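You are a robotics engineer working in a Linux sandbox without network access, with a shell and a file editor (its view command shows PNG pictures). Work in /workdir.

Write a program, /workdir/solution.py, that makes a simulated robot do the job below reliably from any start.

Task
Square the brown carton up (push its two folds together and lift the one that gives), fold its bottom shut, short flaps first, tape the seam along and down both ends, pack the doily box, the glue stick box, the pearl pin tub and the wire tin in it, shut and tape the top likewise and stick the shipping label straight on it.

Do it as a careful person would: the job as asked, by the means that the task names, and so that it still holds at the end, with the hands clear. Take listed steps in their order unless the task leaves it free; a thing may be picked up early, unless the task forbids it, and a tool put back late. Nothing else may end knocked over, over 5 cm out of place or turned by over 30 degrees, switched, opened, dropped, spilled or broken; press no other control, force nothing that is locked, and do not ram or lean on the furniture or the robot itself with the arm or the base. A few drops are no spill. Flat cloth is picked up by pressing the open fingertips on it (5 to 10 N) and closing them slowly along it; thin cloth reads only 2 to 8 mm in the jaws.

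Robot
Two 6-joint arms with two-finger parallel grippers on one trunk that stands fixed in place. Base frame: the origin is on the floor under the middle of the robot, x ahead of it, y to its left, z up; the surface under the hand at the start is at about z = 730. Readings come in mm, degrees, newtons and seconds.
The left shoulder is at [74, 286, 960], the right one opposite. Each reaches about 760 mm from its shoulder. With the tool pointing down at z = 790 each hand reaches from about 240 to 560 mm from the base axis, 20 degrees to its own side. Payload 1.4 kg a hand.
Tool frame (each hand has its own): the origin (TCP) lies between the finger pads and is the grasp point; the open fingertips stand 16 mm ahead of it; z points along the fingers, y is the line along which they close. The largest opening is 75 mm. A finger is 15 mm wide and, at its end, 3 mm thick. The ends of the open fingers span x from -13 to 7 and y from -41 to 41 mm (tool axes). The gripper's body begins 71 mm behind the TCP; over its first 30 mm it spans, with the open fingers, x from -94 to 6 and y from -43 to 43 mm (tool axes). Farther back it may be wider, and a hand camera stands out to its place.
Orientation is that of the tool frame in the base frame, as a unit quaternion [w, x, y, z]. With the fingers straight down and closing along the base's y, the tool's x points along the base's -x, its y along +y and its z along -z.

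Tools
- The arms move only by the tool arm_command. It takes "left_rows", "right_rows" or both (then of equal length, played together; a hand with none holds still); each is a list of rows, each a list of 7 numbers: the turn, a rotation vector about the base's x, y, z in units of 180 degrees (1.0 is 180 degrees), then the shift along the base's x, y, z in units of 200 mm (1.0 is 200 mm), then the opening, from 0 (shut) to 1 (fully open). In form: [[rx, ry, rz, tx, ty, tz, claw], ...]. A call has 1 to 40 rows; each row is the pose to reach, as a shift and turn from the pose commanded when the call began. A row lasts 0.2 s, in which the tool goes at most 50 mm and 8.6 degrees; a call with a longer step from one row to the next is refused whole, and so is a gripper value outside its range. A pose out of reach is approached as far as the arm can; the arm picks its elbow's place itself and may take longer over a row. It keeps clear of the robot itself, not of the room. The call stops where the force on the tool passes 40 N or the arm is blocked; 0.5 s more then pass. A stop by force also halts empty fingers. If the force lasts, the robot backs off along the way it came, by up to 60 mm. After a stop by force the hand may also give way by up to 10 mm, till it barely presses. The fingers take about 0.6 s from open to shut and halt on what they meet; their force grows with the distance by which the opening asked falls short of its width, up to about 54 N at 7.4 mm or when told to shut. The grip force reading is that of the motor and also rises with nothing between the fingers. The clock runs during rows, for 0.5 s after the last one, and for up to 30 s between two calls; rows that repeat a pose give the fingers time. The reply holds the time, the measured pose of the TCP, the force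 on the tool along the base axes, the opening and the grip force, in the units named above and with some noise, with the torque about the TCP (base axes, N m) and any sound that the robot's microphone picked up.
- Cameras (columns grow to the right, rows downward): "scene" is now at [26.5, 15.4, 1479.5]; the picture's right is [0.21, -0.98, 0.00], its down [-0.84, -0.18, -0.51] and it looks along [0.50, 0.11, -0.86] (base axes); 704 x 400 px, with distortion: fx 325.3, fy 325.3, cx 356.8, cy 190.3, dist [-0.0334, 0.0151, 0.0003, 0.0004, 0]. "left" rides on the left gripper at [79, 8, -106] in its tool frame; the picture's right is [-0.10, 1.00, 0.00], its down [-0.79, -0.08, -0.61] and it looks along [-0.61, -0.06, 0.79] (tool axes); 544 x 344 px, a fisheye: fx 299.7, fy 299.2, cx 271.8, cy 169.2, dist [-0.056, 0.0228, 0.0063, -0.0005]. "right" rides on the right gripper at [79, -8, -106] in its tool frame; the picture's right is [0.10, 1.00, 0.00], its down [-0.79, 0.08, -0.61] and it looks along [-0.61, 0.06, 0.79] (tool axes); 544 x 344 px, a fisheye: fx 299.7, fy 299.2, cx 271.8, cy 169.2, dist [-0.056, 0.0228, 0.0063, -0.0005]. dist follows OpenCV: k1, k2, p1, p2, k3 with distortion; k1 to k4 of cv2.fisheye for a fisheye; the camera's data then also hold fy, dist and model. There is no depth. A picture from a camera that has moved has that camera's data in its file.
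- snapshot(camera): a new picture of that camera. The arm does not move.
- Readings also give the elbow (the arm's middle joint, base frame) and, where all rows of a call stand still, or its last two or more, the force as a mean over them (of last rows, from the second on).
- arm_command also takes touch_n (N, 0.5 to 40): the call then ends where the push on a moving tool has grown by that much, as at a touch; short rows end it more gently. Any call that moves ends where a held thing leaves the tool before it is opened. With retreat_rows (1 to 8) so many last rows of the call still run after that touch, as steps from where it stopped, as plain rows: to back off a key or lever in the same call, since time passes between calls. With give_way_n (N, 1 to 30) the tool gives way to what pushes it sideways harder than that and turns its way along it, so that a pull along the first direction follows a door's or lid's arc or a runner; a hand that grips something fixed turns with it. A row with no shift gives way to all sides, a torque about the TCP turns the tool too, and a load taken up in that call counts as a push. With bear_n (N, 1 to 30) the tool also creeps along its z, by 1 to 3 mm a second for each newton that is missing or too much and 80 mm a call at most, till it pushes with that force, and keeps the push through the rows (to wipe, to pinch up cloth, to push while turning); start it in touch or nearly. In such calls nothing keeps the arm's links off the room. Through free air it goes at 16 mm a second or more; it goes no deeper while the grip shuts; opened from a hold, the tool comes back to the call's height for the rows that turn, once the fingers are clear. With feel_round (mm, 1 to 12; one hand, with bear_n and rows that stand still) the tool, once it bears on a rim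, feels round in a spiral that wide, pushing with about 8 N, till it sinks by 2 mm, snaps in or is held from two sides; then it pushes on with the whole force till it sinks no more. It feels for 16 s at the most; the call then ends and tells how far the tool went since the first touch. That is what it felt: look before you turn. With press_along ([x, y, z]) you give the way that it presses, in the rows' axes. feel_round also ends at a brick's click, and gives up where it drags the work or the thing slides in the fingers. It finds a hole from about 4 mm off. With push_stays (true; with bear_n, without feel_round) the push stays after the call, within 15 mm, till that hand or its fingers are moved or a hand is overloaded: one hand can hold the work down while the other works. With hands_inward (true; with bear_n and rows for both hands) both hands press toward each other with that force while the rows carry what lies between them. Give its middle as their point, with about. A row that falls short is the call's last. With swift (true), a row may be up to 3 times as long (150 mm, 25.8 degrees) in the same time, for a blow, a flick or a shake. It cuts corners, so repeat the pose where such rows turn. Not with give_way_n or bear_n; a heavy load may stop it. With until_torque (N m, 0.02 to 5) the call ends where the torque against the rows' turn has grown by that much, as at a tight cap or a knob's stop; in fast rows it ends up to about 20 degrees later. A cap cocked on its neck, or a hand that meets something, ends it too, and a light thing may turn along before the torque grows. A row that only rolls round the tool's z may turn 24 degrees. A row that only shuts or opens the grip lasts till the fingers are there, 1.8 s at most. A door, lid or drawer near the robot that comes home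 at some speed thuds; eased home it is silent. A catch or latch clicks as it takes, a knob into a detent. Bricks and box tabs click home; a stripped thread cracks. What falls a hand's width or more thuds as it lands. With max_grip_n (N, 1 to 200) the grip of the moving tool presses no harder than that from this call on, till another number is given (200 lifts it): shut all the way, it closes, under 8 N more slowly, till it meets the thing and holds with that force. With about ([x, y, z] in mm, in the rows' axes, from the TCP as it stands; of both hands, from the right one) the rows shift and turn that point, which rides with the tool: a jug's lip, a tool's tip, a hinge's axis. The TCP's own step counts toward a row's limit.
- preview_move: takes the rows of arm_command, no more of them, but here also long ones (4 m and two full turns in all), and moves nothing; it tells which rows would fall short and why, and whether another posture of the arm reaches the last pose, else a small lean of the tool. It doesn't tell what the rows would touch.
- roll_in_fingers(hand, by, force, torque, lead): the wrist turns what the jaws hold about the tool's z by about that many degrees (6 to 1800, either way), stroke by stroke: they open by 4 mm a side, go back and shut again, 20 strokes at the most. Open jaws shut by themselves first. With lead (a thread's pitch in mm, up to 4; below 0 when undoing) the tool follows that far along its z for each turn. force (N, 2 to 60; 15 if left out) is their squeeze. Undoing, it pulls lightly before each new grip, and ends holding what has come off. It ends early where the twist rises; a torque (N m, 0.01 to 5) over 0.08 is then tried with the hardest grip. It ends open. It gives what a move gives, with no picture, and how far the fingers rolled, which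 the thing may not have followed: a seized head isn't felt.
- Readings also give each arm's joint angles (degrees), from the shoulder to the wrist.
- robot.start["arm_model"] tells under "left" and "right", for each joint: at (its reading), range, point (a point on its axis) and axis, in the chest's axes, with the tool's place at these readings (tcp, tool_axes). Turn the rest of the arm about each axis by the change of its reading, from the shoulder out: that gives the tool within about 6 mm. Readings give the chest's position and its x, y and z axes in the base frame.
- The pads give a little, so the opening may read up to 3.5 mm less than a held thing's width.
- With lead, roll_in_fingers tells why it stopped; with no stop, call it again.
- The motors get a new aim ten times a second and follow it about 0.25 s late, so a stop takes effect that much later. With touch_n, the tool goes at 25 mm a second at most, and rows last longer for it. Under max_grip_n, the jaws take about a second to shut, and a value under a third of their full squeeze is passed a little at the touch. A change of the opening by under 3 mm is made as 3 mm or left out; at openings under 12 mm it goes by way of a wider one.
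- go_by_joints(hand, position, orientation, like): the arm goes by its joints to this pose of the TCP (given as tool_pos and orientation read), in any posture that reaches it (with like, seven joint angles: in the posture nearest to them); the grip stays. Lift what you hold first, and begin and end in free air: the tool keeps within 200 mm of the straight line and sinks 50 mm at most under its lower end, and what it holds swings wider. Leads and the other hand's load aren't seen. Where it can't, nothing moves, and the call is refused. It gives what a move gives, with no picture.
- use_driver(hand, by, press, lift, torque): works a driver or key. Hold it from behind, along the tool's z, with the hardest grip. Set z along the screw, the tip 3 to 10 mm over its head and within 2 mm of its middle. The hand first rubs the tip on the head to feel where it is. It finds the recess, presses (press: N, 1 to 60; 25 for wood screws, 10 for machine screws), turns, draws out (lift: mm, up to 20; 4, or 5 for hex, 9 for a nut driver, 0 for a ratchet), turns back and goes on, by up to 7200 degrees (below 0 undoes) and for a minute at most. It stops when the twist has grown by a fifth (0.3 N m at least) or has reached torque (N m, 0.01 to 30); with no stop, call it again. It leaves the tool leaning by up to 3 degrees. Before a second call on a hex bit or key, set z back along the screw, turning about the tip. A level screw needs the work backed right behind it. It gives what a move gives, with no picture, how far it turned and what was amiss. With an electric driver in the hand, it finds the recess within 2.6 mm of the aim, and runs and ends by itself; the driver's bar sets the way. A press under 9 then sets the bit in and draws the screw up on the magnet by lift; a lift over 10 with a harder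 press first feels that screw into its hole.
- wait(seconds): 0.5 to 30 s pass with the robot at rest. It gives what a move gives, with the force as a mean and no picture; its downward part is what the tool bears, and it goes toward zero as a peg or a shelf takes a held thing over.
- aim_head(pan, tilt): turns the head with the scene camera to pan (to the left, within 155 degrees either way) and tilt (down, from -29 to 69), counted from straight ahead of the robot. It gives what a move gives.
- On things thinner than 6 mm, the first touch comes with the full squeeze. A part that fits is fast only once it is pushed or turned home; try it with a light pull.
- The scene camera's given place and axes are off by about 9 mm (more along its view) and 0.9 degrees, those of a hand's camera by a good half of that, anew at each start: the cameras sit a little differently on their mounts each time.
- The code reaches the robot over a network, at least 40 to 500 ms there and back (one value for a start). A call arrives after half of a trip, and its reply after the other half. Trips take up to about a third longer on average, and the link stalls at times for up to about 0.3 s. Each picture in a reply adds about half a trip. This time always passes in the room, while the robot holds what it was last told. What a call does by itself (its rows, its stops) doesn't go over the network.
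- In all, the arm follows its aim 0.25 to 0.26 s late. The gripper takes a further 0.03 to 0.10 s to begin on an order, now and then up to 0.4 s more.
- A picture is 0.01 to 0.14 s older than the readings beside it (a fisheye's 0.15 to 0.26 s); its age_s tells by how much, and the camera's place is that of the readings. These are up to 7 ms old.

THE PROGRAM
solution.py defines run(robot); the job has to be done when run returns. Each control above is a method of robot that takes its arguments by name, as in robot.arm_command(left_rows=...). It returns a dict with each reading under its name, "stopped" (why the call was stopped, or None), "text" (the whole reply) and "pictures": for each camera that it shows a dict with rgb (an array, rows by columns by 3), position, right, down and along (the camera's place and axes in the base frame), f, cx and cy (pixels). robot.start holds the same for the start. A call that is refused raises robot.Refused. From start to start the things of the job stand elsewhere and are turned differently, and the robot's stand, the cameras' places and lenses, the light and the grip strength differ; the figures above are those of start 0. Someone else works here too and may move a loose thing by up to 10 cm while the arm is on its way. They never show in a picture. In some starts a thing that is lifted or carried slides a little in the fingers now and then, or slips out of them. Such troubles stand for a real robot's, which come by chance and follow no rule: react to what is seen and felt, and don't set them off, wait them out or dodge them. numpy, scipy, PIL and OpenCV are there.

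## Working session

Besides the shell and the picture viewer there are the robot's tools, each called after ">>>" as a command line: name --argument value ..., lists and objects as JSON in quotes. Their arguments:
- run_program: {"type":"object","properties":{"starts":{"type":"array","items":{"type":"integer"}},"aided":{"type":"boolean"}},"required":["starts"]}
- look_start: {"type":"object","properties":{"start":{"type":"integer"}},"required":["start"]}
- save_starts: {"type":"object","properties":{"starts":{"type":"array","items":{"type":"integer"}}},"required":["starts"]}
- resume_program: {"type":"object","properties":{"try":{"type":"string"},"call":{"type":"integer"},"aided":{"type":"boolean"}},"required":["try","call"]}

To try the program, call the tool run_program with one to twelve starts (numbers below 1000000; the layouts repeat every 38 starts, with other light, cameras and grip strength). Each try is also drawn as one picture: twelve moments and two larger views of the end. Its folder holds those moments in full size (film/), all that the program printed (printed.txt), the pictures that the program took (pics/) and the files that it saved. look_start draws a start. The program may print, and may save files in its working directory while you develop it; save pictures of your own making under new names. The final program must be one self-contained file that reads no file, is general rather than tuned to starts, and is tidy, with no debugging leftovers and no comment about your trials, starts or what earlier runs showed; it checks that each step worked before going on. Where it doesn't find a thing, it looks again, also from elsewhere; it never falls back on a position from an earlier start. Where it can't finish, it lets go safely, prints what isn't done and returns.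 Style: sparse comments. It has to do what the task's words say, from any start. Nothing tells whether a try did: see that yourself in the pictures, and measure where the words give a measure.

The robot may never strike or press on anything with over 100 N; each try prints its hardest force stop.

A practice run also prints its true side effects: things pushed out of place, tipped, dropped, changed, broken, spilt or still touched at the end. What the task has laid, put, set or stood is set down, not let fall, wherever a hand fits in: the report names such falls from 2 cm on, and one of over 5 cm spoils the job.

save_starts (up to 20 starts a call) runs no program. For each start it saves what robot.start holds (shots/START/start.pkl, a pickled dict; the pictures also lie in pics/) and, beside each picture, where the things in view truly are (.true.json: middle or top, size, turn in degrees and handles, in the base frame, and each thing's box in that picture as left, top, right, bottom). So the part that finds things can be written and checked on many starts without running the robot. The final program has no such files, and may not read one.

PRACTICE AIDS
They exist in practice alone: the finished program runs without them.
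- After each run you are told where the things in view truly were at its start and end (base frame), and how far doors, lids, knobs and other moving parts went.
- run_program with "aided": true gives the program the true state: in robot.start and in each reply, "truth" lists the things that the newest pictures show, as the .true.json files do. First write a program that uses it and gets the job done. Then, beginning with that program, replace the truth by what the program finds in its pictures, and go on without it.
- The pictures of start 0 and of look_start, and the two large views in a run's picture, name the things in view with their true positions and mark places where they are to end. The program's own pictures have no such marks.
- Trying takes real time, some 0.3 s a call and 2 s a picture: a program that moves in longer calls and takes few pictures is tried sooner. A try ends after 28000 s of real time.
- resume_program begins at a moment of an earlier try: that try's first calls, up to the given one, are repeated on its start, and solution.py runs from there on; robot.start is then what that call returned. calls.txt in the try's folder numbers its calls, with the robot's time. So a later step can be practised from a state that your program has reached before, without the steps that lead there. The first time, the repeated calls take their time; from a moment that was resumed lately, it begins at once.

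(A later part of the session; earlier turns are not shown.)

```bash
cd /workdir/dev; wc -l *.py; cat core.py room.py
```

```text
   390 core.py
   224 dbg.py
   183 eyes.py
    16 hm.py
   287 job.py
   230 main.py
    23 montage.py
    24 overlay.py
   241 pack.py
    74 room.py
    13 see.py
   205 shapes.py
    15 t_kin.py
     6 t_views.py
   144 tape.py
    31 truecam.py
   138 vision.py
  2244 total
import math
import re
import numpy as np
import cv2
from scipy.spatial.transform import Rotation as Rot

TABLE = 730.0
X, Y, Z = np.eye(3)
HANDS = ('left', 'right')
STIFFNESS = np.array([270.0, 310, 270, 15.5, 12.2, 9.3])  # N m per radian
FLEX = np.array([0, 0.12, 0.05, 0.5, 0.75, 1.0])  # degrees per N m that the motors don't read
WORKPLACE = np.array([380.0, -50, TABLE])


TRACE = []  # dev


def trace(*a):  # dev
    TRACE and TRACE[0](*a)  # dev


class Upset(Exception):
    """A step went otherwise than planned and may be tried again."""


class Stuck(Exception):
    """The job can't go on."""


def vec(*a):
    return np.array(a, float)


def unit(v):
    return np.asarray(v, float) / np.linalg.norm(v)


def cross(a, b):
    return vec(a[1] * b[2] - a[2] * b[1], a[2] * b[0] - a[0] * b[2], a[0] * b[1] - a[1] * b[0])


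def turn(axis, deg):
    return spin(unit(axis) * deg)


def rotvec(R):
    return Rot.from_matrix(R).as_rotvec()


def angle(R):
    return math.degrees(np.linalg.norm(rotvec(R)))


def spin(degrees):
    return cv2.Rodrigues(np.radians(degrees))[0]


def heading(deg):
    return vec(math.cos(math.radians(deg)), math.sin(math.radians(deg)), 0)


def bearing(v):
    return math.degrees(math.atan2(v[1], v[0]))


def wrap(deg, period=360.0):
    return (deg + period / 2) % period - period / 2


def frame(z, y):
    """Tool axes with the fingers along z, closing as nearly as possible along y."""
    z = unit(z)
    y = unit(y - z * np.dot(y, z))
    return np.column_stack([cross(y, z), y, z])


def down(yaw=0.0, pitch=0.0, roll=0.0):
    """Fingers down, swung forward by pitch and to the left by roll, the whole turned by yaw."""
    return turn(Z, yaw) @ turn(Y, -pitch) @ turn(X, roll) @ np.diag([-1.0, 1.0, -1.0])


class Kinematics:
    """Closed-form joint angles of one arm, with the lengths taken from the robot's arm model."""

    def __init__(self, model, chest):
        pt = np.array(model['point']) + chest
        ax = np.array(model['axis'])
        tool = np.array(model['tool_axes'])
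        self.sign = np.sign(ax[0][2])
        self.base = vec(pt[0][0], pt[0][1], pt[1][2])
        self.lead = np.linalg.norm((pt[1] - self.base)[:2])
        self.upper = np.linalg.norm(pt[3] - pt[1])
        self.fore = np.linalg.norm(pt[4] - pt[3])
        wrist = pt[6] + ax[6] * np.dot(pt[5] - pt[6], ax[6])
        self.link = np.linalg.norm(wrist - pt[4])
        self.wrist = tool @ (wrist - np.array(model['tcp']) - chest)
        used = [0, 1, 3, 4, 5, 6]
        self.range = np.array(model['range'])[used]
        self.zero = np.zeros(6)
        self.zero = np.array(model['at'])[used] - self.solve(np.array(model['tcp']) + chest, tool.T)[0]
        self.error = np.zeros(12)  # joint offsets, then shift and turn of the arm's base
        self.load = 0.0, np.zeros(3)  # weight in the hand, and its place in the tool's frame

    def solve(self, p, R):
        """Joint angles and the places of shoulder, elbow, wrist pitch and wrist yaw; None if out of reach."""
        w = p + R @ self.wrist
        e = unit((w - self.base) * [1, 1, 0])
        n = cross(Z, e)
        z = R[:, 2]
        d = unit(z - n * np.dot(z, n))
        j4 = w - self.link * d
        s = self.base + self.lead * e
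        r, h = np.dot(j4 - s, e), j4[2] - s[2]
        span = math.hypot(r, h)
        if not abs(self.upper - self.fore) + 1 < span < self.upper + self.fore:
            return None, None
        up = math.atan2(h, r) + math.acos((self.upper ** 2 + span ** 2 - self.fore ** 2) / (2 * self.upper * span))
        elbow = s + self.upper * (math.cos(up) * e + math.sin(up) * Z)
        fore = math.atan2(j4[2] - elbow[2], np.dot(j4 - elbow, e))
        dip = math.atan2(d[2], np.dot(d, e))
        a5 = cross(d, n)
        q = np.degrees([self.sign * math.atan2(e[1], e[0]), -up, up - fore, fore - dip,
                        -self.sign * math.asin(np.dot(z, n)),
                        -self.sign * math.atan2(np.dot(a5, R[:, 1]), np.dot(a5, R[:, 0]))])
        return wrap(q + self.zero), np.array([s, elbow, j4, w])

    def forward(self, q):
        """Tool pose at these joint angles, with each joint's axis and a point on it."""
        q = q - self.zero
        e = heading(self.sign * q[0])
        n = cross(Z, e)
        s = self.base + self.lead * e
        elbow = s + self.upper * turn(n, q[1]) @ e
        j4 = elbow + self.fore * turn(n, q[1] + q[2]) @ e
        d = turn(n, q[1] + q[2] + q[3]) @ e
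        w = j4 + self.link * d
        a5 = cross(d, n)
        z = turn(a5, -self.sign * q[4]) @ d
        x = turn(z, self.sign * q[5]) @ a5
        R = np.column_stack([x, cross(z, x), z])
        axes = np.array([self.sign * Z, n, n, n, -self.sign * a5, self.sign * z])
        return w - R @ self.wrist, R, axes, np.array([self.base, s, elbow, j4, w, w])

    def levers(self, q, at):
        """Motion of a point on the tool for each joint's turn (mm per radian)."""
        _, _, axes, points = self.forward(q)
        return np.cross(axes, at - points)

    def torque(self, q, weight, at):
        p, R = self.forward(q)[:2]
        return self.levers(q, p + R @ at) @ Z * -weight / 1000

    def droop(self, q):
        return FLEX * (self.torque(q, 8.0, vec(-25, 0, -95)) + self.torque(q, *self.load))

    def true(self, p, R, error=None):
        """Where the tool is when the motors read this pose."""
        error = self.error if error is None else error
        q = self.solve(p, R)[0]
        if q is not None:
            p, R = self.forward(q + self.droop(q) + error[:6])[:2]
        T = spin(error[9:])
        return WORKPLACE + T @ (p - WORKPLACE) + error[6:9], T @ R

    def read(self, p, R):
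        """What the motors have to be told for the tool to come to this pose."""
        T = spin(self.error[9:]).T
        p, R = WORKPLACE + T @ (p - WORKPLACE - self.error[6:9]), T @ R
        q = self.solve(p, R)[0]
        if q is None:
            return p, R
        q = q - self.error[:6]
        return self.forward(q - self.droop(q) - np.degrees(self.torque(q, *self.load) / STIFFNESS))[:2]

    def pressing(self, p, R, force, at=None):
        """The pose to command so that the soft joints push with this force while the tool is at (p, R)."""
        q = self.solve(p, R)[0]
        if q is None:
            return p, R
        torque = self.levers(q, p if at is None else at) @ force / 1000
        return self.forward(q + np.degrees(torque / STIFFNESS) + FLEX * torque)[:2]

    def margin(self, p, R):
        """Degrees left to the nearest joint stop (negative: not reachable)."""
        q = self.solve(*self.read(p, R))[0]
        if q is None:
            return -99.0
        return float(np.minimum(q - self.range[:, 0], self.range[:, 1] - q).min())


class Camera:
    """A picture with its lens and its pose (columns of R: right, down, along)."""

    def __init__(self, pic, name=None):
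        self.name = name
        self.rgb = np.asarray(pic['rgb'])
        self.p = np.array(pic['position'], float)
        self.R = Rot.from_matrix(np.column_stack([pic['right'], pic['down'], pic['along']])).as_matrix()
        self.given = self.p, self.R
        self.K = np.array([[pic['f'], 0, pic['cx']], [0, pic.get('fy', pic['f']), pic['cy']], [0, 0, 1.0]])
        self.dist = np.array(pic.get('dist', np.zeros(5)), float)
        self.fisheye = pic.get('model') == 'fisheye'

    def project(self, pts):
        pts = np.asarray(pts, float)
        c = (pts.reshape(-1, 3) - self.p) @ self.R
        k = self.dist
        if self.fisheye:
            r = np.hypot(c[:, 0], c[:, 1]) + 1e-9
            t = np.minimum(np.arctan2(r, c[:, 2]), 1.5)
            xy = c[:, :2] * (t * np.polyval([k[3], k[2], k[1], k[0], 1], t * t) / r)[:, None]
        else:
            x, y = (c[:, :2] / np.maximum(c[:, 2:], 1.0)).T
            s = x * x + y * y
            g = 1 + k[0] * s + k[1] * s * s + k[4] * s ** 3
            xy = np.column_stack([x * g + 2 * k[2] * x * y + k[3] * (s + 2 * x * x),
                                  y * g + k[2] * (s + 2 * y * y) + 2 * k[3] * x * y])
        return (xy * self.K.diagonal()[:2] + self.K[:2, 2]).reshape(pts.shape[:-1] + (2,))

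    def rays(self, px):
        px = np.asarray(px, float)
        if self.fisheye:
            xy = (px.reshape(-1, 2) - self.K[:2, 2]) / self.K.diagonal()[:2]
            r = np.linalg.norm(xy, axis=1) + 1e-9
            t = r.copy()
            for _ in range(12):
                t = r / np.polyval([*self.dist[3::-1], 1], t * t)
            d = np.column_stack([xy * (np.sin(t) / r)[:, None], np.cos(t)])
        else:
            xy = cv2.undistortPoints(px.reshape(-1, 1, 2), self.K, self.dist).reshape(-1, 2)
            d = np.column_stack([xy, np.ones(len(xy))])
            d /= np.linalg.norm(d, axis=1)[:, None]
        return (d @ self.R.T).reshape(px.shape[:-1] + (3,))

    def on_plane(self, px, z):
        d = self.rays(px)
        return self.p + d * ((z - self.p[2]) / d[..., 2])[..., None]


def blend(a, b, t):
    return a[0] + (b[0] - a[0]) * t, Rot.from_rotvec(rotvec(b[1] @ a[1].T) * t).as_matrix() @ a[1]


def nearest(path, pose):
    """The pose on a path that is closest to the given one."""
    poses = [blend(a, b, t) for a, b in zip(path, path[1:]) for t in np.linspace(0, 1, 21)]
    return min(poses, key=lambda q: np.sum((q[0] - pose[0]) ** 2) + angle(q[1] @ pose[1].T) ** 2)


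class Rig:
    """Both arms, driven by absolute poses (p, R) with the opening in mm."""

    def __init__(self, robot):
        self.robot = robot
        self.state = robot.start
        chest = np.array(robot.start['chest position'])
        self.kin = {h: Kinematics(robot.start['arm_model'][h], chest) for h in HANDS}
        self.order = {h: self.reading(h) for h in HANDS}
        self.aim = {h: self.pose(h) for h in HANDS}
        self.jaws = {h: 75.0 if self.opening(h) > 70 else self.opening(h) for h in HANDS}
        self.lens_error = {name: np.zeros(6) for name in ('scene', *HANDS)}
        self.mount = {}
        for h in HANDS:
            cam, (p, R) = Camera(robot.start['pictures'][h], h), self.reading(h)
            self.mount[h] = R.T @ (cam.p - p), R.T @ cam.R

    def reading(self, h):
        w, x, y, z = self.state[h + '_orientation']
        return np.array(self.state[h + '_tool_pos']), Rot.from_quat([x, y, z, w]).as_matrix()

    def pose(self, h):
        return self.kin[h].true(*self.reading(h))

    def opening(self, h):
        return self.state[h + '_opening']

    def force(self, h):
        return np.array(self.state.get(h + '_mean force', self.state[h + '_ft_force']))

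    def snap(self, name):
        if name in HANDS:
            self.wait(0.5)
        cam = Camera(self.robot.snapshot(camera=name)['pictures'][name], name)
        cam.p, cam.R = self.viewpoint(cam, self.lens_error[name])
        return cam

    def viewpoint(self, cam, lens_error, arm_error=None):
        """Where a picture was truly taken from."""
        p, R = cam.given
        if cam.name in HANDS:
            at, turned = self.mount[cam.name]
            p, R = self.kin[cam.name].true(p - R @ turned.T @ at, R @ turned.T, arm_error)
            p, R = p + R @ at, R @ turned
        return p + R @ lens_error[:3], R @ spin(lens_error[3:])

    def wait(self, seconds):
        self.state = self.robot.wait(seconds=seconds)

    def play(self, tracks, carrying=False, **options):
        """tracks: hand -> one (p, R, opening) a row. Returns whether it ended at a touch that was asked for."""
        count = len(next(iter(tracks.values())))
        first = stops = 0
        while first < count:
            rows, orders = {}, {}
            for h, track in tracks.items():
                p0, R0 = last = self.order[h]
                orders[h] = []
                for p, R, jaws in track[first:first + 40]:
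                    goal = self.kin[h].read(p, R)
                    size = max(np.linalg.norm(goal[0] - last[0]) / 49.5, angle(goal[1] @ last[1].T) / 8.5)
                    last = blend(last, goal, 1 / size) if size > 1 else goal
                    orders[h].append((*last, jaws))
                rows[h + '_rows'] = [[*map(float, rotvec(R @ R0.T) / math.pi), *map(float, (p - p0) / 200),
                                      float(np.clip(jaws / 75, 0, 1))] for p, R, jaws in orders[h]]
            self.state = self.robot.arm_command(**rows, **options)
            why = self.state['stopped']
            row = re.search(r'row (\d+)', why or '')
            played = min(int(row[1]), 40) if row else 40
            for h, track in tracks.items():
                done = [(*self.aim[h], self.jaws[h])] + track[first:first + played]
                told = [self.order[h]] + orders[h][:played]
                self.aim[h], self.jaws[h], self.order[h] = done[-1][:2], done[-1][2], told[-1][:2]
                if any(key.startswith(h + ' hand out of reach') for key in self.state):
                    self.aim[h], self.order[h] = self.pose(h), self.reading(h)
                    why = why or 'out of reach'
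                elif why and 'now the measured one' in why and (h + ' hand' in why or len(tracks) == 1):
                    self.aim[h], self.order[h] = self.pose(h), self.reading(h)
                elif why:
                    self.aim[h], self.order[h] = nearest(done[-4:], self.pose(h)), nearest(told[-4:], self.reading(h))
            if not why:
                first += 40
            elif 'as much as was asked' in why:
                return True
            elif 'held thing left' in why and not carrying and stops < 6:
                rest = {h: track[min(first + played, count) - 1:] for h, track in tracks.items()}
                lead = self.rows_to({h: track[:1] for h, track in rest.items()}, 20.0, 6.0)
                tracks = {h: lead[h] + rest[h][1:] for h in rest}
                first, count, stops = 0, len(next(iter(tracks.values()))), stops + 1
            else:
                raise Upset(why)
        return False

    def rows_to(self, paths, step, spin):
        tracks = {h: [] for h in paths}
        last = {h: (*self.aim[h], self.jaws[h]) for h in paths}
        for points in zip(*paths.values()):
            goal = {h: (np.array(w[0], float), w[1], w[2] if len(w) > 2 else last[h][2]) for h, w in zip(paths, points)}
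            n = max(max(np.linalg.norm(goal[h][0] - last[h][0]) / step, angle(goal[h][1] @ last[h][1].T) / spin)
                    for h in paths)
            n = max(1, math.ceil(n - 1e-6))
            for h in paths:
                tracks[h] += [(*blend(last[h], goal[h], k / n), last[h][2] + (goal[h][2] - last[h][2]) * k / n)
                              for k in range(1, n + 1)]
            last = goal
        return tracks

    def follow(self, paths, step=30.0, spin=7.0, **options):
        """paths: hand -> waypoints (p, R[, opening]); the hands pass their waypoints together."""
        return self.play(self.rows_to(paths, step, spin), **options)

    def move(self, h, p=None, R=None, jaws=None, **options):
        goal = (self.aim[h][0] if p is None else p, self.aim[h][1] if R is None else R,
                self.jaws[h] if jaws is None else jaws)
        return self.follow({h: [goal]}, **options)

    def eased(self, h, p, R, margin=14):
        """The pose, with the fingers swung away from the shoulder as far as the joints need it."""
        kin = self.kin[h]
        out = unit((p - kin.base) * [1, 1, 0])
        for back in range(0, 200, 15):
            at = p - out * back
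            best = max((turn(cross(out, Z), deg) @ R for deg in range(0, 46, 5)), key=lambda R: min(kin.margin(at, R), margin))
            if kin.margin(at, best) > 2:
                return at, best
        return p, R

    def rise(self, h, height, aside=(0, 0, 0), **options):
        """Straight up at first, then eased."""
        p, R = self.aim[h]
        return self.follow({h: [(p + Z * min(height, 30), R), self.eased(h, p + Z * height + aside, R)]}, **options)

    def shift(self, h, by, **options):
        return self.move(h, self.aim[h][0] + by, **options)

    def lag(self, h):
        """What to add to a goal so that the joints' friction leaves the tool on it."""
        return np.clip(self.aim[h][0] - self.pose(h)[0], -10, 10) * 0.7

    def grip(self, h, jaws, force=200):
        return self.play({h: [(*self.aim[h], jaws)] * 2}, max_grip_n=force)
from core import *

LENGTH, WIDTH, HEIGHT, FLAP, BOARD = 200.0, 140.0, 91.0, 70.5, 3.5
SHORT_HEIGHT, FLOOR = 84.0, 7.0
TALL, LOW = 161.5, 92.75  # the upper long hinges, with the lower flaps open and shut
DOILIES, GLUE, TUB, TIN = 'doily box', 'glue stick box', 'pearl pin tub', 'wire tin'
GUN, LABEL, POSTER = 'tape gun', 'shipping label', 'poster'
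FLAT, TUBE, CARTON = 'flat carton', 'lying carton', 'carton'
SIZE = {DOILIES: (105, 54, 32), GLUE: (108, 40, 22), TUB: (52, 52, 35), TIN: (51, 51, 26)}
ROUND = (TUB, TIN)

# Upright prisms in each thing's own frame: middle x and y, turn, length, width, corner radius, height.
SHAPE = {name: [(0, 0, 0, l, w, w / 2 * (name in ROUND), h)] for name, (l, w, h) in SIZE.items()}
SHAPE[GUN] = [(-89, -17, 0, 128, 24, 0, 48), (36.5, 10, 0, 105, 105, 52, 58), (110, -33, -30, 96, 40, 10, 56)]
SHAPE[LABEL] = [(0, 26, 0, 120, 118, 0, 75), (0, 0, 0, 76, 114, 0, 76)]
SHAPE[FLAT] = [(70, 0, 0, 347, 232, 0, 10)]
SHAPE[TUBE] = [(10, 0, 0, 230, 232, 0, 147)]
SHAPE[CARTON] = [(0, 0, 0, 207, 147, 0, 165)]
SHAPE[POSTER] = [(25 + 40 * k, 0, 0, 50, 420, 0, 70 + 70 * k) for k in range(4)]


def axes(yaw):
    return heading(yaw), heading(yaw + 90)


def tilted(a, b, deg):
    return a * math.cos(math.radians(deg)) + b * math.sin(math.radians(deg))


def prisms(name, c, yaw):
    out = np.array(SHAPE[name], float)
    out[:, :2] = c[:2] + out[:, :2] @ turn(Z, yaw)[:2, :2].T
    out[:, 2] += yaw
    return out


def gaps(points, blocks):
    """Distance of each point from the nearest prism."""
    x, y = (points[..., None, :2] - blocks[:, :2]).T
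    cos, sin = (f(np.radians(blocks[:, 2])) for f in (np.cos, np.sin))
    a = np.abs(x.T * cos + y.T * sin) - blocks[:, 3] / 2 + blocks[:, 5]
    b = np.abs(y.T * cos - x.T * sin) - blocks[:, 4] / 2 + blocks[:, 5]
    aside = np.hypot(np.maximum(a, 0), np.maximum(b, 0)) + np.minimum(np.maximum(a, b), 0) - blocks[:, 5]
    return np.maximum(aside, points[..., 2:] - TABLE - blocks[:, 6]).min(-1)


def footprint(blocks, spacing=20):
    """Points on the table that cover the prisms."""
    out = []
    for x, y, yaw, length, width, radius, _ in blocks:
        a, b = np.meshgrid(*(np.linspace(-s / 2, s / 2, int(s / spacing) + 2) for s in (length, width)))
        u, v = axes(yaw)
        pts = vec(x, y, TABLE) + a.reshape(-1, 1) * u + b.reshape(-1, 1) * v
        out.append(pts[gaps(pts, np.array([[x, y, yaw, length, width, radius, 1]])) < 4])
    return np.vstack(out)


def hand_balls(jaws):
    """The hand as spheres (x, y, z, radius) in the tool's frame; the fingertips come first."""
    finger = ((5.5, 14.5, 1.5), (-6.5, 14.5, 1.5), (3, 0, 4), (-20, 0, 4), (0, -22, 7), (-38, -22, 7),
              (-4, -48, 11), (-45, -48, 11), (-84, -52, 11))
    balls = [(x, s * (jaws / 2 + r), z, r) for x, z, r in finger for s in (-1, 1)]
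    balls += [(x, y, -71, 11) for x in (-84, -44, -4) for y in (-33, 0, 33)]
    balls += [(79, 0, -119, 17), (40, 0, -117, 8)] + [(-44, 0, z, 34) for z in (-120, -165, -210)]
    return np.array(balls, float)


def clearance(p, R, jaws, blocks):
    """Room between the hand and the prisms, the robot's own stand and (but for the fingertips) the table."""
    balls = hand_balls(jaws)
    at = p + balls[:, :3] @ R.T
    room = np.minimum(gaps(at, blocks), np.maximum(at[:, 0] - 160, at[:, 2] - 862))
    room[8:] = np.minimum(room[8:], at[8:, 2] - TABLE)
    return float((room - balls[:, 3]).min())
```

```bash
cd /workdir/dev; cat vision.py shapes.py
```

```text
from room import *


def carton(centre, R, skew=90.0, upper=(0, 0, 0, 0), lower=(0, 0, 0, 0)):
    """The panels as (middle, half sides). R: length, width, tube axis; flaps: left, right, near, far."""
    u, v, w = R.T
    side = tilted(u, v, skew)
    out = tilted(u, v, skew - 90)
    walls = ((-u * LENGTH / 2, -out, side, WIDTH, SHORT_HEIGHT), (u * LENGTH / 2, out, side, WIDTH, SHORT_HEIGHT),
             (-side * WIDTH / 2, -v, u, LENGTH, HEIGHT), (side * WIDTH / 2, v, u, LENGTH, HEIGHT))
    panels = []
    for k, (at, normal, along, length, height) in enumerate(walls):
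        middle = centre + at + normal * BOARD / 2
        panels.append([middle, along * (length / 2 + 0.7), w * (height / 2 + 2.5), normal * BOARD / 2])
        for end, angles in ((w, upper), (-w, lower)):
            d = tilted(end, -normal, angles[k])
            panels.append([middle + end * height / 2 + d * (FLAP + 2.5) / 2, along * (length / 2 - 2.8),
                           d * (FLAP - 2.5) / 2, tilted(normal, end, angles[k]) * BOARD / 2])
    return np.array(panels)


def lying(c, yaw, skew):
    """The tube on its front wall, whose middle is at c."""
    u, v = axes(yaw)
    return carton(c + Z * BOARD + tilted(u, Z, skew) * WIDTH / 2, np.column_stack([u, Z, -v]), skew)


def upright(c, yaw, skew, level, flaps):
    """The carton with its upper hinges at this level."""
    lower = [0 if level == TALL else 90] * 4
    return carton(c + Z * (level - HEIGHT / 2), turn(Z, yaw), skew, flaps, lower)


def tipped(c, yaw, skew):
    """The carton on a long wall, with its shut end away from the robot."""
    u, v = axes(yaw)
    return carton(c + Z * (WIDTH / 2 + BOARD), np.column_stack([u, Z, -v]), skew, lower=[90] * 4)


def corners(panels):
    signs = np.array([(1, a, b, c) for a in (-1, 1) for b in (-1, 1) for c in (-1, 1)])
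    return (signs @ panels).reshape(-1, 3)


def chroma(rgb):
    level = np.log(np.asarray(rgb, np.float32) + 6)
    return np.stack([level[..., 0] - level[..., 1], level[..., 2] - level[..., 1]], -1)


def hits(solids, origin, rays):
    """Distance along each ray to each box (inf for a miss)."""
    inverse = np.linalg.inv(solids[:, 1:])
    o = np.einsum('kj,kji->ki', origin - solids[:, 0], inverse)
    d = np.einsum('nj,kji->nki', rays, inverse) + 1e-12
    a, b = (-1 - o) / d, (1 - o) / d
    enter, leave = np.minimum(a, b).max(2), np.maximum(a, b).min(2)
    return np.where((enter < leave) & (enter > 0), enter, np.inf)


def outline(cam, solids, spacing):
    """Points on the outline of the boxes: their box, place on it, pixel and outward normal."""
    index, local, along = [], [], []
    for k, solid in enumerate(solids):
        for axis in range(3):
            count = int(2 * np.linalg.norm(solid[1 + axis]) / spacing)
            for a, b in ((-1, -1), (-1, 1), (1, -1), (1, 1)):
                for t in (np.arange(count) + 0.5) / max(count, 1) * 2 - 1:
                    index.append(k)
                    local.append([1, *np.roll([t, a, b], axis)])
                    along.append(unit(solid[1 + axis]))
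    index, local = np.array(index), np.array(local)
    pts = np.einsum('ni,nij->nj', local, solids[index])
    px = cam.project(pts)
    tangent = cam.project(pts + np.array(along)) - px
    normal = tangent[:, ::-1] * [1, -1] / (np.linalg.norm(tangent, axis=1)[:, None] + 1e-9)
    size = vec(*cam.rgb.shape[1::-1])
    seen = ((pts - cam.p) @ cam.R[:, 2] > 30) & (px > 4).all(1) & (px < size - 5).all(1)
    index, local, px, normal = index[seen], local[seen], px[seen], normal[seen]
    if not len(px):
        return index, local, px, normal
    free = {s: np.all([np.isinf(hits(solids, cam.p, cam.rays(px + normal * s * d))).all(1) for d in (0.05, 3)], 0) for s in (1, -1)}
    keep = free[1] ^ free[-1]
    return index[keep], local[keep], px[keep], (normal * np.where(free[1], 1, -1)[:, None])[keep]


def find_edges(cam, px, normal, reach):
    """How far along each normal the thing's colour gives way to the table's, and whether it does."""
    d = np.arange(-reach - 4, reach + 4.01, 0.5)
    at = (px[:, None] + normal[:, None] * d[:, None]).astype(np.float32)
    f = cv2.remap(cam.warmth, at[..., 0], at[..., 1], cv2.INTER_LINEAR, borderValue=0.5)
    total = np.cumsum(np.clip(f, -0.1, 1.1), 1)
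    n = f.shape[1] - 16
    inside, outside = (total[:, 5:5 + n] - total[:, 0:n]) / 5, (total[:, 15:15 + n] - total[:, 10:10 + n]) / 5
    score = np.where((inside > 0.68) & (outside < 0.28), inside - outside + 1 - 0.3 * np.abs(d[8:-8]) / reach, 0)
    best = score.argmax(1)
    rows = np.arange(len(px))
    window = f[rows[:, None], best[:, None] + np.arange(1, 16)]
    hi, lo = inside[rows, best][:, None], outside[rows, best][:, None]
    share = np.clip((window - lo) / np.maximum(hi - lo, 0.1), 0, 1)
    return d[best + 8] + (share.sum(1) - 7.5) * 0.5, score[rows, best] > 0


def fit(cams, model, x, prior, reaches=(24, 12, 6, 3, 3), spacing=8.0):
    """model(x) gives the boxes and each camera's pose; prior(x) further residuals. Returns x and the share of good edges."""
    x = np.array(x, float)

    def place(x):
        solids, poses = model(x)
        for cam, (p, R) in zip(cams, poses):
            cam.p, cam.R = p, R
        return solids

    for reach in reaches:
        solids, marks, count = place(x), [], 0
        for cam in cams:
            index, local, px, normal = outline(cam, solids, spacing)
            count += len(px)
            if len(px):
                d, ok = find_edges(cam, px, normal, reach)
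                marks.append((cam, index[ok], local[ok], (px + normal * d[:, None])[ok], normal[ok]))

        def residual(x):
            solids = place(x)
            return np.concatenate([((cam.project(np.einsum('ni,nij->nj', local, solids[index])) - px) * normal).sum(1)
                                   for cam, index, local, px, normal in marks] + [prior(x)])

        r = residual(x)
        n = len(r) - len(prior(x))
        J = np.column_stack([(residual(x + 0.01 * e) - r) / 0.01 for e in np.eye(len(x))])
        step = np.zeros(len(x))
        for scale in np.geomspace(reach, max(0.6, reach / 6), 6):
            w = np.ones(len(r))
            w[:n] = 0.25 / (1 + ((r + J @ step)[:n] / scale) ** 2) ** 2
            step = -np.linalg.solve(J.T @ (J * w[:, None]) + 1e-9 * np.eye(len(x)), J.T @ (r * w))
        x += step
    r = residual(x)[:n]
    fit.last = marks, r, np.linalg.inv(J.T @ (J * w[:, None]) + 1e-9 * np.eye(len(x)))
    return x, np.sum(np.abs(r) < 1.5) / max(count, 1)
from vision import *
from scipy.ndimage import binary_fill_holes, map_coordinates

CELL = 4.0
GRID = np.stack(np.meshgrid(np.arange(60, 960, CELL), np.arange(-720, 640, CELL), [TABLE], indexing='ij'), -1)[:, :, 0]


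def block(x, y, length, width, low, high):
    edge = np.linspace(-0.5, 0.5, 5)
    ring = [(a, b) for a in edge for b in edge if max(abs(a), abs(b)) == 0.5]
    return np.array([(x + a * length, y + b * width, z) for a, b in ring for z in (low, high)])


def drum(x, y, radius, low, high):
    return np.array([vec(x, y, z) + heading(a) * radius for a in range(0, 360, 15) for z in (low, high)])


# The convex coloured parts of each thing, in its own frame.
PARTS = {DOILIES: [('pink', block(0, 0, 105, 54, 0, 32))], GLUE: [('purple', block(0, 0, 108, 40, 0, 22))],
         TUB: [('teal', drum(0, 0, 26, 27, 35))], TIN: [('yellow', drum(0, 0, 25.5, 0, 26))],
         GUN: [('teal', drum(36.5, 10, 36.5, 55, 55)), ('teal', block(-90, -17, 127, 20, 11, 47))],
         LABEL: [('white', block(0, 0, 76, 114, 75, 75))] * 2 + [('black', block(0, 26, 110, 108, 75, 75))],
         FLAT: [('card', block(70, 0, 347, 232, 0, 7))]}


def placed(name, x):
    T, at = turn(Z, x[2]).T, vec(x[0], x[1], TABLE)
    return [(colour, at + pts @ T) for colour, pts in PARTS[name]]


def climb(score, x, steps, finest):
    x, scale = np.array(x, float), 1.0
    best = score(x)
    while scale > finest:
        moved = False
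        for step in np.diag(steps)[np.flatnonzero(steps)] * scale:
            for sign in (1, -1):
                while (value := score(x + sign * step)) > best + 1e-3:
                    x, best, moved = x + sign * step, value, True
        scale /= 1 if moved else 2
    return x


def table_tint(cams):
    """The colour of the bare table in one camera's pictures."""
    tints = []
    for cam in cams:
        px = np.stack(np.meshgrid(*(np.arange(0, n, 3) for n in cam.rgb.shape[1::-1])), -1)
        tint = chroma(cv2.blur(cam.rgb, (3, 3)))[::3, ::3]
        good = (cam.rays(px)[..., 2] < -0.2) & (np.abs(cam.on_plane(px, TABLE)[..., :2] - (450, -50)) < (220, 400)).all(2)
        tints.append(tint[good & (cam.rgb[::3, ::3].mean(2) > 85) & (np.abs(tint).max(2) < 0.3)])
    tint = np.vstack(tints)
    warmth = tint[:, 0] - tint[:, 1]
    return np.median(tint[warmth < np.percentile(warmth, 10) + 0.08], 0)


def cells(points):
    """The map's row and column of each point."""
    index = np.rint((points[..., :2] - GRID[0, 0, :2]) / CELL).astype(int)
    return tuple(np.moveaxis(np.clip(index, 0, np.array(GRID.shape[:2]) - 1), -1, 0))


def room_in(mask):
    """For each cell of a map, how far it lies inside the mask."""
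    return cv2.distanceTransform(np.pad(mask, 1).astype(np.uint8), cv2.DIST_L2, 5)[1:-1, 1:-1] * CELL


class View:
    """The colours in a picture, counted from the table's, for laying outlines over them."""

    def __init__(self, cam, reference):
        self.cam = cam
        self.tint = (chroma(cam.rgb) - reference).astype(np.float32)
        self.light = cam.rgb.mean(2, dtype=np.float32)
        soft = cv2.blur(self.tint, (3, 3))
        self.table = (soft[..., 0] - soft[..., 1] < 0.12) & (np.linalg.norm(soft, axis=2) < 0.2) & (self.light > 70)
        self.level = float(np.median(self.light[self.table])) if self.table.sum() > 500 else 180.0
        self.table &= (self.light > self.level / 2) & (self.light < 249)
        self.dark = (self.light < self.level * 0.55) & (np.linalg.norm(soft, axis=2) < 0.36)
        self.shares, self.sums = {}, {}
        cam.warmth = (self.tint[..., 0] - self.tint[..., 1]) / 0.78

    def share(self, colour):
        """How much of each pixel has this colour; print on it counts with it."""
        if colour not in self.shares:
            if colour in ('white', 'black'):
                share = np.clip((self.light / self.level - 0.6) / 0.5, 0, 1) * (np.linalg.norm(self.tint, axis=2) < 0.4)
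                share = 1 - share if colour == 'black' else share
            else:
                value, floor = self.measure(colour)
                peak = np.maximum(cv2.dilate(cv2.blur(value, (2, 2)), np.ones((5, 5))), floor)
                share = np.clip(value / peak * 1.5 - 0.25, 0, 1)
            if colour != 'black':
                solid = (share > 0.5).astype(np.uint8)
                solid = solid if colour == 'white' else cv2.morphologyEx(solid, cv2.MORPH_CLOSE, np.ones((3, 3)))
                solid = solid if colour == 'white' else binary_fill_holes(solid).astype(np.uint8)
                share = np.maximum(share, cv2.erode(solid, np.ones((3, 3))))
            self.shares[colour] = share.astype(np.float32)
        return self.shares[colour]

    def measure(self, colour):
        """A value that is high on this colour, and the least that a clear patch of it has."""
        red, blue = self.tint[..., 0], self.tint[..., 1]
        lit = np.clip(self.light / 25 - 1, 0, 1)
        if colour == 'teal':
            return -red * lit, 0.3
        if colour == 'paper':
            return np.clip(0.62 - red + blue, 0, 0.3) * ~self.dark * (self.light > 0.8 * self.level), 0.3
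        magenta = np.maximum(0.8 * red + 0.6 * blue, 0) * lit
        warm = np.maximum(0.5 * red - 0.87 * blue, 0) * lit
        weight = (magenta if colour in ('pink', 'purple') else warm) ** 4
        core = cv2.blur(self.tint * weight[..., None], (5, 5)) / (cv2.blur(weight, (5, 5)) + 1e-9)[..., None]
        if colour in ('pink', 'purple'):
            hue = np.degrees(np.arctan2(core[..., 1] + 0.1, core[..., 0] - 0.08))
            low, high = (-8, 33) if colour == 'pink' else (33, 80)
            return magenta * (low < hue) * (hue < high), 0.2
        hue, strength = np.degrees(np.arctan2(core[..., 1], core[..., 0])), np.linalg.norm(core, axis=2)
        yellow = (-95 < hue) & (hue < -68) & (strength > 0.5)
        if colour == 'yellow':
            return warm * yellow, 0.6
        brown = warm * (-85 < hue) * (hue < -38) * ~yellow * ~self.dark
        return (np.maximum(brown - 0.55, 0), 0.22) if colour == 'tape' else (np.minimum(brown, 0.5), 0.46)

    def inside(self, colour, pts):
        """Within the outline of a convex body: pixels of that colour, pixels that are surely not, and all."""
        if colour not in self.sums:
            share = self.share(colour)
            bare = cv2.dilate(self.table.astype(np.uint8), np.ones((5, 5))) > 0
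            against = (1 - share) * np.where(bare | (colour in ('white', 'black')), 1, np.where(self.dark, 0.05, 0.3))
            self.sums[colour] = [np.cumsum(np.pad(a, 1), 1) for a in (share, against)]
        hull = cv2.convexHull(self.cam.project(pts).astype(np.float32))[:, 0].astype(float)
        hull = np.vstack([hull, hull[:1]])
        along = np.r_[0, np.cumsum(np.linalg.norm(np.diff(hull, axis=0), axis=1))]
        at = np.union1d(along, np.linspace(0, along[-1], int(min(along[-1] / 1.5, 600)) + 2))
        x, y = (np.interp(at, along, hull[:, k]) for k in (0, 1))
        dy, x, y = np.diff(y), (x[1:] + x[:-1]) / 2, (y[1:] + y[:-1]) / 2
        return vec(*(map_coordinates(a, [y + 1, x + 0.5], order=1, mode='nearest') @ dy for a in self.sums[colour]), x @ dy)

    def cover(self, parts):
        return sum(self.inside(colour, pts) for colour, pts in parts)

    def match(self, model, starts, steps, cost=lambda x: 0.0):
        """The x that puts the parts model(x) best on their colours."""
        def score(x):
            right, wrong, _ = self.cover(model(x))
            return right - wrong - cost(x)

        rough = [climb(score, x, steps, 0.4) for x in starts]
        return climb(score, max(rough, key=score), np.array(steps) / 4, 0.1)

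    def blobs(self, colour, height, least=25):
        """The patches of a colour: their place at this height and their pixel count."""
        count, _, stats, middles = cv2.connectedComponentsWithStats((self.share(colour) > 0.5).astype(np.uint8))
        return [(self.cam.on_plane(middles[k], TABLE + height), stats[k, 4]) for k in range(1, count)
                if stats[k, 4] >= least and self.cam.rays(middles[k])[2] < -0.1]

    def plan(self, picture, height=0.0):
        """The picture as a map of the plane at this height."""
        px = self.cam.project(GRID + Z * height).astype(np.float32)
        ahead = (GRID + Z * height - self.cam.p) @ self.cam.R[:, 2] > 30
        return cv2.remap(picture.astype(np.float32), px[..., 0], px[..., 1], cv2.INTER_LINEAR) * ahead

    def label_starts(self, allowed):
        """Where a white patch of the label's size has black on three sides."""
        white = self.plan(self.share('white'), 75)
        near = GRID[:45, :45] - GRID[22, 22] + Z * TABLE
        best = []
        for yaw in range(-180, 0, 10):
            feeder, label = (gaps(near, part[None]) for part in prisms(LABEL, 0 * Z, yaw))
            paper, rim = label < -2, (label > 4) & (feeder < -4)
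            fit = cv2.filter2D(white, -1, paper / paper.sum() - rim / rim.sum()) * allowed(GRID)
            best.append((fit.max(), *GRID.reshape(-1, 3)[fit.argmax(), :2], yaw))
        return [max(best)[1:]]

    def worth(self, name, x):
        """From 0 to 1: how well the picture shows the thing at this place."""
        parts = placed(name, x)
        right, wrong, area = self.cover(parts[:1] if name == LABEL else parts)
        if name == LABEL:
            black, _, top = self.inside(*parts[2])
            return right / area * min(1, black / top / 0.36)
        return (right + (area - right - wrong) / 4) / area

    def refine(self, name, starts):
        return self.match(lambda x: placed(name, x), starts, (6, 6, 0 if name in ROUND else 6))

    def locate(self, name, allowed):
        """The likeliest place (x, y, yaw) of a thing on the table, after its worth."""
        if name == LABEL:
            x = self.refine(name, self.label_starts(allowed))
            return self.worth(name, x), x
        colour, pts = PARTS[name][0]
        middle = pts.mean(0)
        turns = (0,) if name in ROUND else range(0, 360, 40) if name == GUN else range(-160, 0, 45)
        found = [(0.0, np.zeros(3))]
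        for at, count in self.blobs(colour, middle[2]):
            starts = [vec(*(at - turn(Z, yaw) @ middle)[:2], yaw) for yaw in turns]
            if allowed(at) and 0.25 < count / self.inside(*placed(name, starts[0])[0])[2] < 1.9:
                x = self.refine(name, starts)
                explained = min(1, self.inside(*placed(name, x)[0])[0] / count * 1.15)
                found.append((self.worth(name, x) * explained ** 2, x))
        worth, x = max(found, key=lambda f: f[0])
        if name == FLAT and wrap(x[2]) > 0:
            x = x + vec(*(heading(x[2]) * WIDTH)[:2], 180)
        return worth, vec(*x[:2], wrap(x[2]))
```

```bash
cd /workdir/dev; cat eyes.py
```

```text
from shapes import *

HOME = {'left': (vec(280, 410, 1000), down(0, 15)), 'right': (vec(270, -440, 1000), down(0, 15))}
AHEAD = (0, 60)
ARM_SPREAD = vec(1.2, 0.6, 1, 3, 2, 2, 9, 9, 4, 0.5, 0.5, 1)
LENS_SPREAD = {'scene': vec(9, 9, 12, 0.9, 0.9, 0.9), 'left': vec(5, 5, 6, 0.5, 0.5, 0.5), 'right': vec(5, 5, 6, 0.5, 0.5, 0.5)}
POSTURES = {
    'left': ((350, 140, 890, 20, -25, -40), (260, -90, 870, 10, 10, -45), (250, -90, 950, -5, 5, -20),
             (300, 90, 850, -60, 30, 0), (370, -120, 850, -80, 50, -10), (380, 140, 870, -80, 25, -15),
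             (410, 30, 870, -85, -20, 40), (380, 20, 860, -65, 55, 30)),
    'right': ((360, -110, 850, 35, 55, 25), (330, -210, 880, 30, 10, 25), (260, 150, 920, -45, 35, 45),
              (280, 20, 920, -20, -15, 40), (250, -30, 970, -40, -15, 5), (260, -230, 940, -45, 15, 45),
              (400, -50, 860, -30, 50, 0), (300, -250, 940, 40, 0, -45))}
OPEN, SPRUNG, SHUT = (0, 0, 0, 0), (90, 90, 50, 50), (90, 90, 90, 90)


def place(x):
    return vec(x[0], x[1], TABLE), float(x[2])


def apart(a, b, period=360):
    """Between two places: the distance and the turn."""
    return vec(np.linalg.norm((a[0] - b[0])[:2]), abs(wrap(a[1] - b[1], period)))


class Eyes:
    def __init__(self, rig):
        self.rig = rig
        self.head = None
        self.tints = {}
        self.places = {}
        self.bare = self.extent = np.ones(GRID.shape[:2], bool)

    def view(self, name):
        cam = self.rig.snap(name)
        if name not in self.tints:
            self.tints[name] = table_tint([cam])
        return View(cam, self.tints[name])

    def look(self, way=AHEAD):
        if way != self.head:
            self.head = way
            self.rig.state = self.rig.robot.aim_head(pan=float(way[0]), tilt=float(way[1]))
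        return self.view('scene')

    def on_table(self, points):
        return room_in(~self.extent)[cells(points)] < 25

    def blocks(self, *but):
        return np.vstack([prisms(name, *at) for name, at in self.places.items() if name not in but])

    def map_table(self, view):
        """Finds where the table is bare, how far it extends and where the poster stands on it."""
        bare = cv2.morphologyEx((view.plan(view.table) > 0.5).astype(np.uint8), cv2.MORPH_OPEN, np.ones((3, 3)))
        _, patch = cv2.connectedComponents(bare)
        middle = np.bincount(patch[(np.abs(GRID[..., :2] - (450, -50)) < (170, 350)).all(2) & (bare > 0)])
        self.bare = np.isin(patch, np.flatnonzero(middle > 150))
        hull = cv2.convexHull(cv2.findNonZero(self.bare.astype(np.uint8)))
        self.extent = cv2.fillConvexPoly(np.zeros_like(bare), hull, 1) > 0
        pale = view.plan((view.light > 0.8 * view.level) & ~view.table & (np.linalg.norm(view.tint, axis=2) < 0.36)) > 0.5
        pale = cv2.morphologyEx((pale & (room_in(self.extent) > 8)).astype(np.uint8), cv2.MORPH_OPEN, np.ones((3, 3)))
        count, patch, stats, _ = cv2.connectedComponentsWithStats(pale)
        if count > 1 and stats[1:, 4].max() * CELL ** 2 > 15000:
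            pts = GRID[patch == 1 + stats[1:, 4].argmax()]
            yaw = wrap(cv2.minAreaRect(pts[:, :2].astype(np.float32))[2], 90)
            u, v = axes(yaw)
            foot = pts[pts @ u < (pts @ u).min() + 40]
            self.places[POSTER] = u * (foot @ u).min() + v * ((foot @ v).min() + (foot @ v).max()) / 2 + Z * TABLE, yaw

    def note(self, view, name):
        """Looks for a thing in a picture and keeps its place."""
        worth, x = view.locate(name, self.on_table)
        if worth > (0.5 if name == GUN else 0.62):
            self.places[name] = place(x)
            return True
        return False

    def survey(self, names):
        view = self.look()
        self.map_table(view)
        for name in names:
            if not self.note(view, name):
                self.find(name)

    def find(self, name):
        """With the head first, then with the hands' cameras from above."""
        for way in (AHEAD, (30, 55), (-30, 55)):
            if self.note(self.look(way), name):
                return self.places[name]
        for h, side in (('left', 1), ('right', -1))[::1 if name in (DOILIES, GLUE, LABEL) else -1]:
            for x, y, yaw, pitch in ((420, 280, 0, 5), (470, 130, -20, 0), (330, 300, 0, -25)):
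                self.rig.follow({h: [(*self.rig.eased(h, vec(x, y * side, 1030), down(yaw * side, pitch)), 75)]}, step=45)
                if found := self.note(self.view(h), name):
                    break
            self.rig.follow({h: [HOME[h]]}, step=45)
            if found:
                return self.places[name]
        raise Stuck(f"the {name} can't be found")

    def confirm(self, h, name, trust=0.6):
        """Checks with a hand's camera that a thing is still at its place, and corrects that a little."""
        view = self.view(h)
        c, yaw = self.places[name]
        x = view.refine(name, [vec(*c[:2], yaw)])
        right, wrong, area = view.cover(placed(name, x)[:2 if name == LABEL else None])
        shift, turned = apart(place(x), (c, yaw))
        if right < 0.12 * area or wrong > 0.3 * right or shift > 16 or turned > 10:
            raise Upset(f'the {name} has moved')
        self.places[name] = place(vec(*c[:2], yaw) * (1 - trust) + x * trust)
        return self.places[name]

    def calibrate(self):
        """Pictures of the flat carton from many postures tell where the hands and cameras truly are."""
        rig = self.rig
        c, yaw = self.find(FLAT)
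        cams = [self.look(way).cam for way in ((-25, 55), (20, 66), AHEAD)]
        shift = np.clip(c + 70 * heading(yaw) - (380, -80, TABLE), (-30, -70, 0), (50, 60, 0))
        for h in HANDS:
            own = []
            for posture in POSTURES[h]:
                rig.move(h, *rig.eased(h, posture[:3] + shift, down(*posture[3:]), 4), 75, step=45, spin=8)
                own.append(rig.snap(h))
            rig.follow({h: [HOME[h]]}, step=45, spin=8)
            self.tints[h] = table_tint(own)
            cams += [View(cam, self.tints[h]).cam for cam in own]
        if max(apart(self.find(FLAT), (c, yaw))) > 4:
            raise Upset('the carton has moved')
        self.solve(cams, c, yaw)

    def solve(self, cams, c, yaw):
        rig = self.rig
        names = ('scene', *HANDS)
        spread = np.concatenate([vec(30, 30, 10), *(LENS_SPREAD[n] for n in names), ARM_SPREAD, ARM_SPREAD])

        def split(x):
            return dict(zip(names, x[3:21].reshape(3, 6))), dict(zip(HANDS, x[21:].reshape(2, 12)))

        def model(x):
            lens, arm = split(x)
            return (lying(c + vec(*x[:2], 0), yaw + x[2], 2.1),
                    [rig.viewpoint(cam, lens[cam.name], arm.get(cam.name)) for cam in cams])

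        x, share = fit(cams, model, np.zeros(45), lambda x: x / spread, (80, 55, 35, 20, 12, 6, 3, 3))
        if share < 0.25:
            raise Upset("the pictures of the carton don't agree")
        rig.lens_error, arm = split(x)
        for h in HANDS:
            rig.kin[h].error = arm[h]
            rig.aim[h] = rig.kin[h].true(*rig.order[h])
        return x, share

    def carton(self, shape, guesses, loose=(), view=None):
        """Fits shape(c, yaw, skew, further values) to the head's picture.

        guesses: (c, yaw, skew) to begin from; loose: the further values as they are expected.
        Returns c, yaw, skew, these values and how well the outline agrees (0 to 1).
        """
        view = view or self.look()

        def model(x):
            return [('card', corners(shape(*place(x), x[3], *([x[4:]] if len(loose) else []))))]

        def cost(x):
            return np.sum((x[4:] - loose) ** 2) / 60 + 50 * max(0, 2 - x[3])

        starts = [vec(*c[:2], yaw, skew, *loose) for c, yaw, skew in guesses]
        x = view.match(model, starts, (8, 8, 5, 6) + (0,) * len(loose), cost)
        if len(loose):
            x = view.match(model, [x], (2, 2, 1, 2) + (8,) * len(loose), cost)
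        pts = model(x)[0][1]
        right, wrong, area = view.inside('card', pts)
        middle = pts.mean(0)
        spill = view.inside('card', middle + (pts - middle) * 1.15)[0] - right
        return *place(x), x[3], x[4:], 1 - (wrong + spill) / (0.2 * area) if right > 0.25 * area else 0.0

    def expect(self, shape, c, yaw, skew, slack=12):
        """Checks, with the hands already near, that the carton is still at its place."""
        view = self.look()
        x = view.match(lambda x: [('card', corners(shape(*place(x), skew)))], [vec(*c[:2], yaw)], (6, 6, 3),
                       lambda x: 2 * np.hypot(*(x[:2] - c[:2])) + 2 * abs(x[2] - yaw))
        if (apart(place(x), (c, yaw)) > vec(slack, slack / 1.5)).any():
            raise Upset('the carton has moved')
        return x
```

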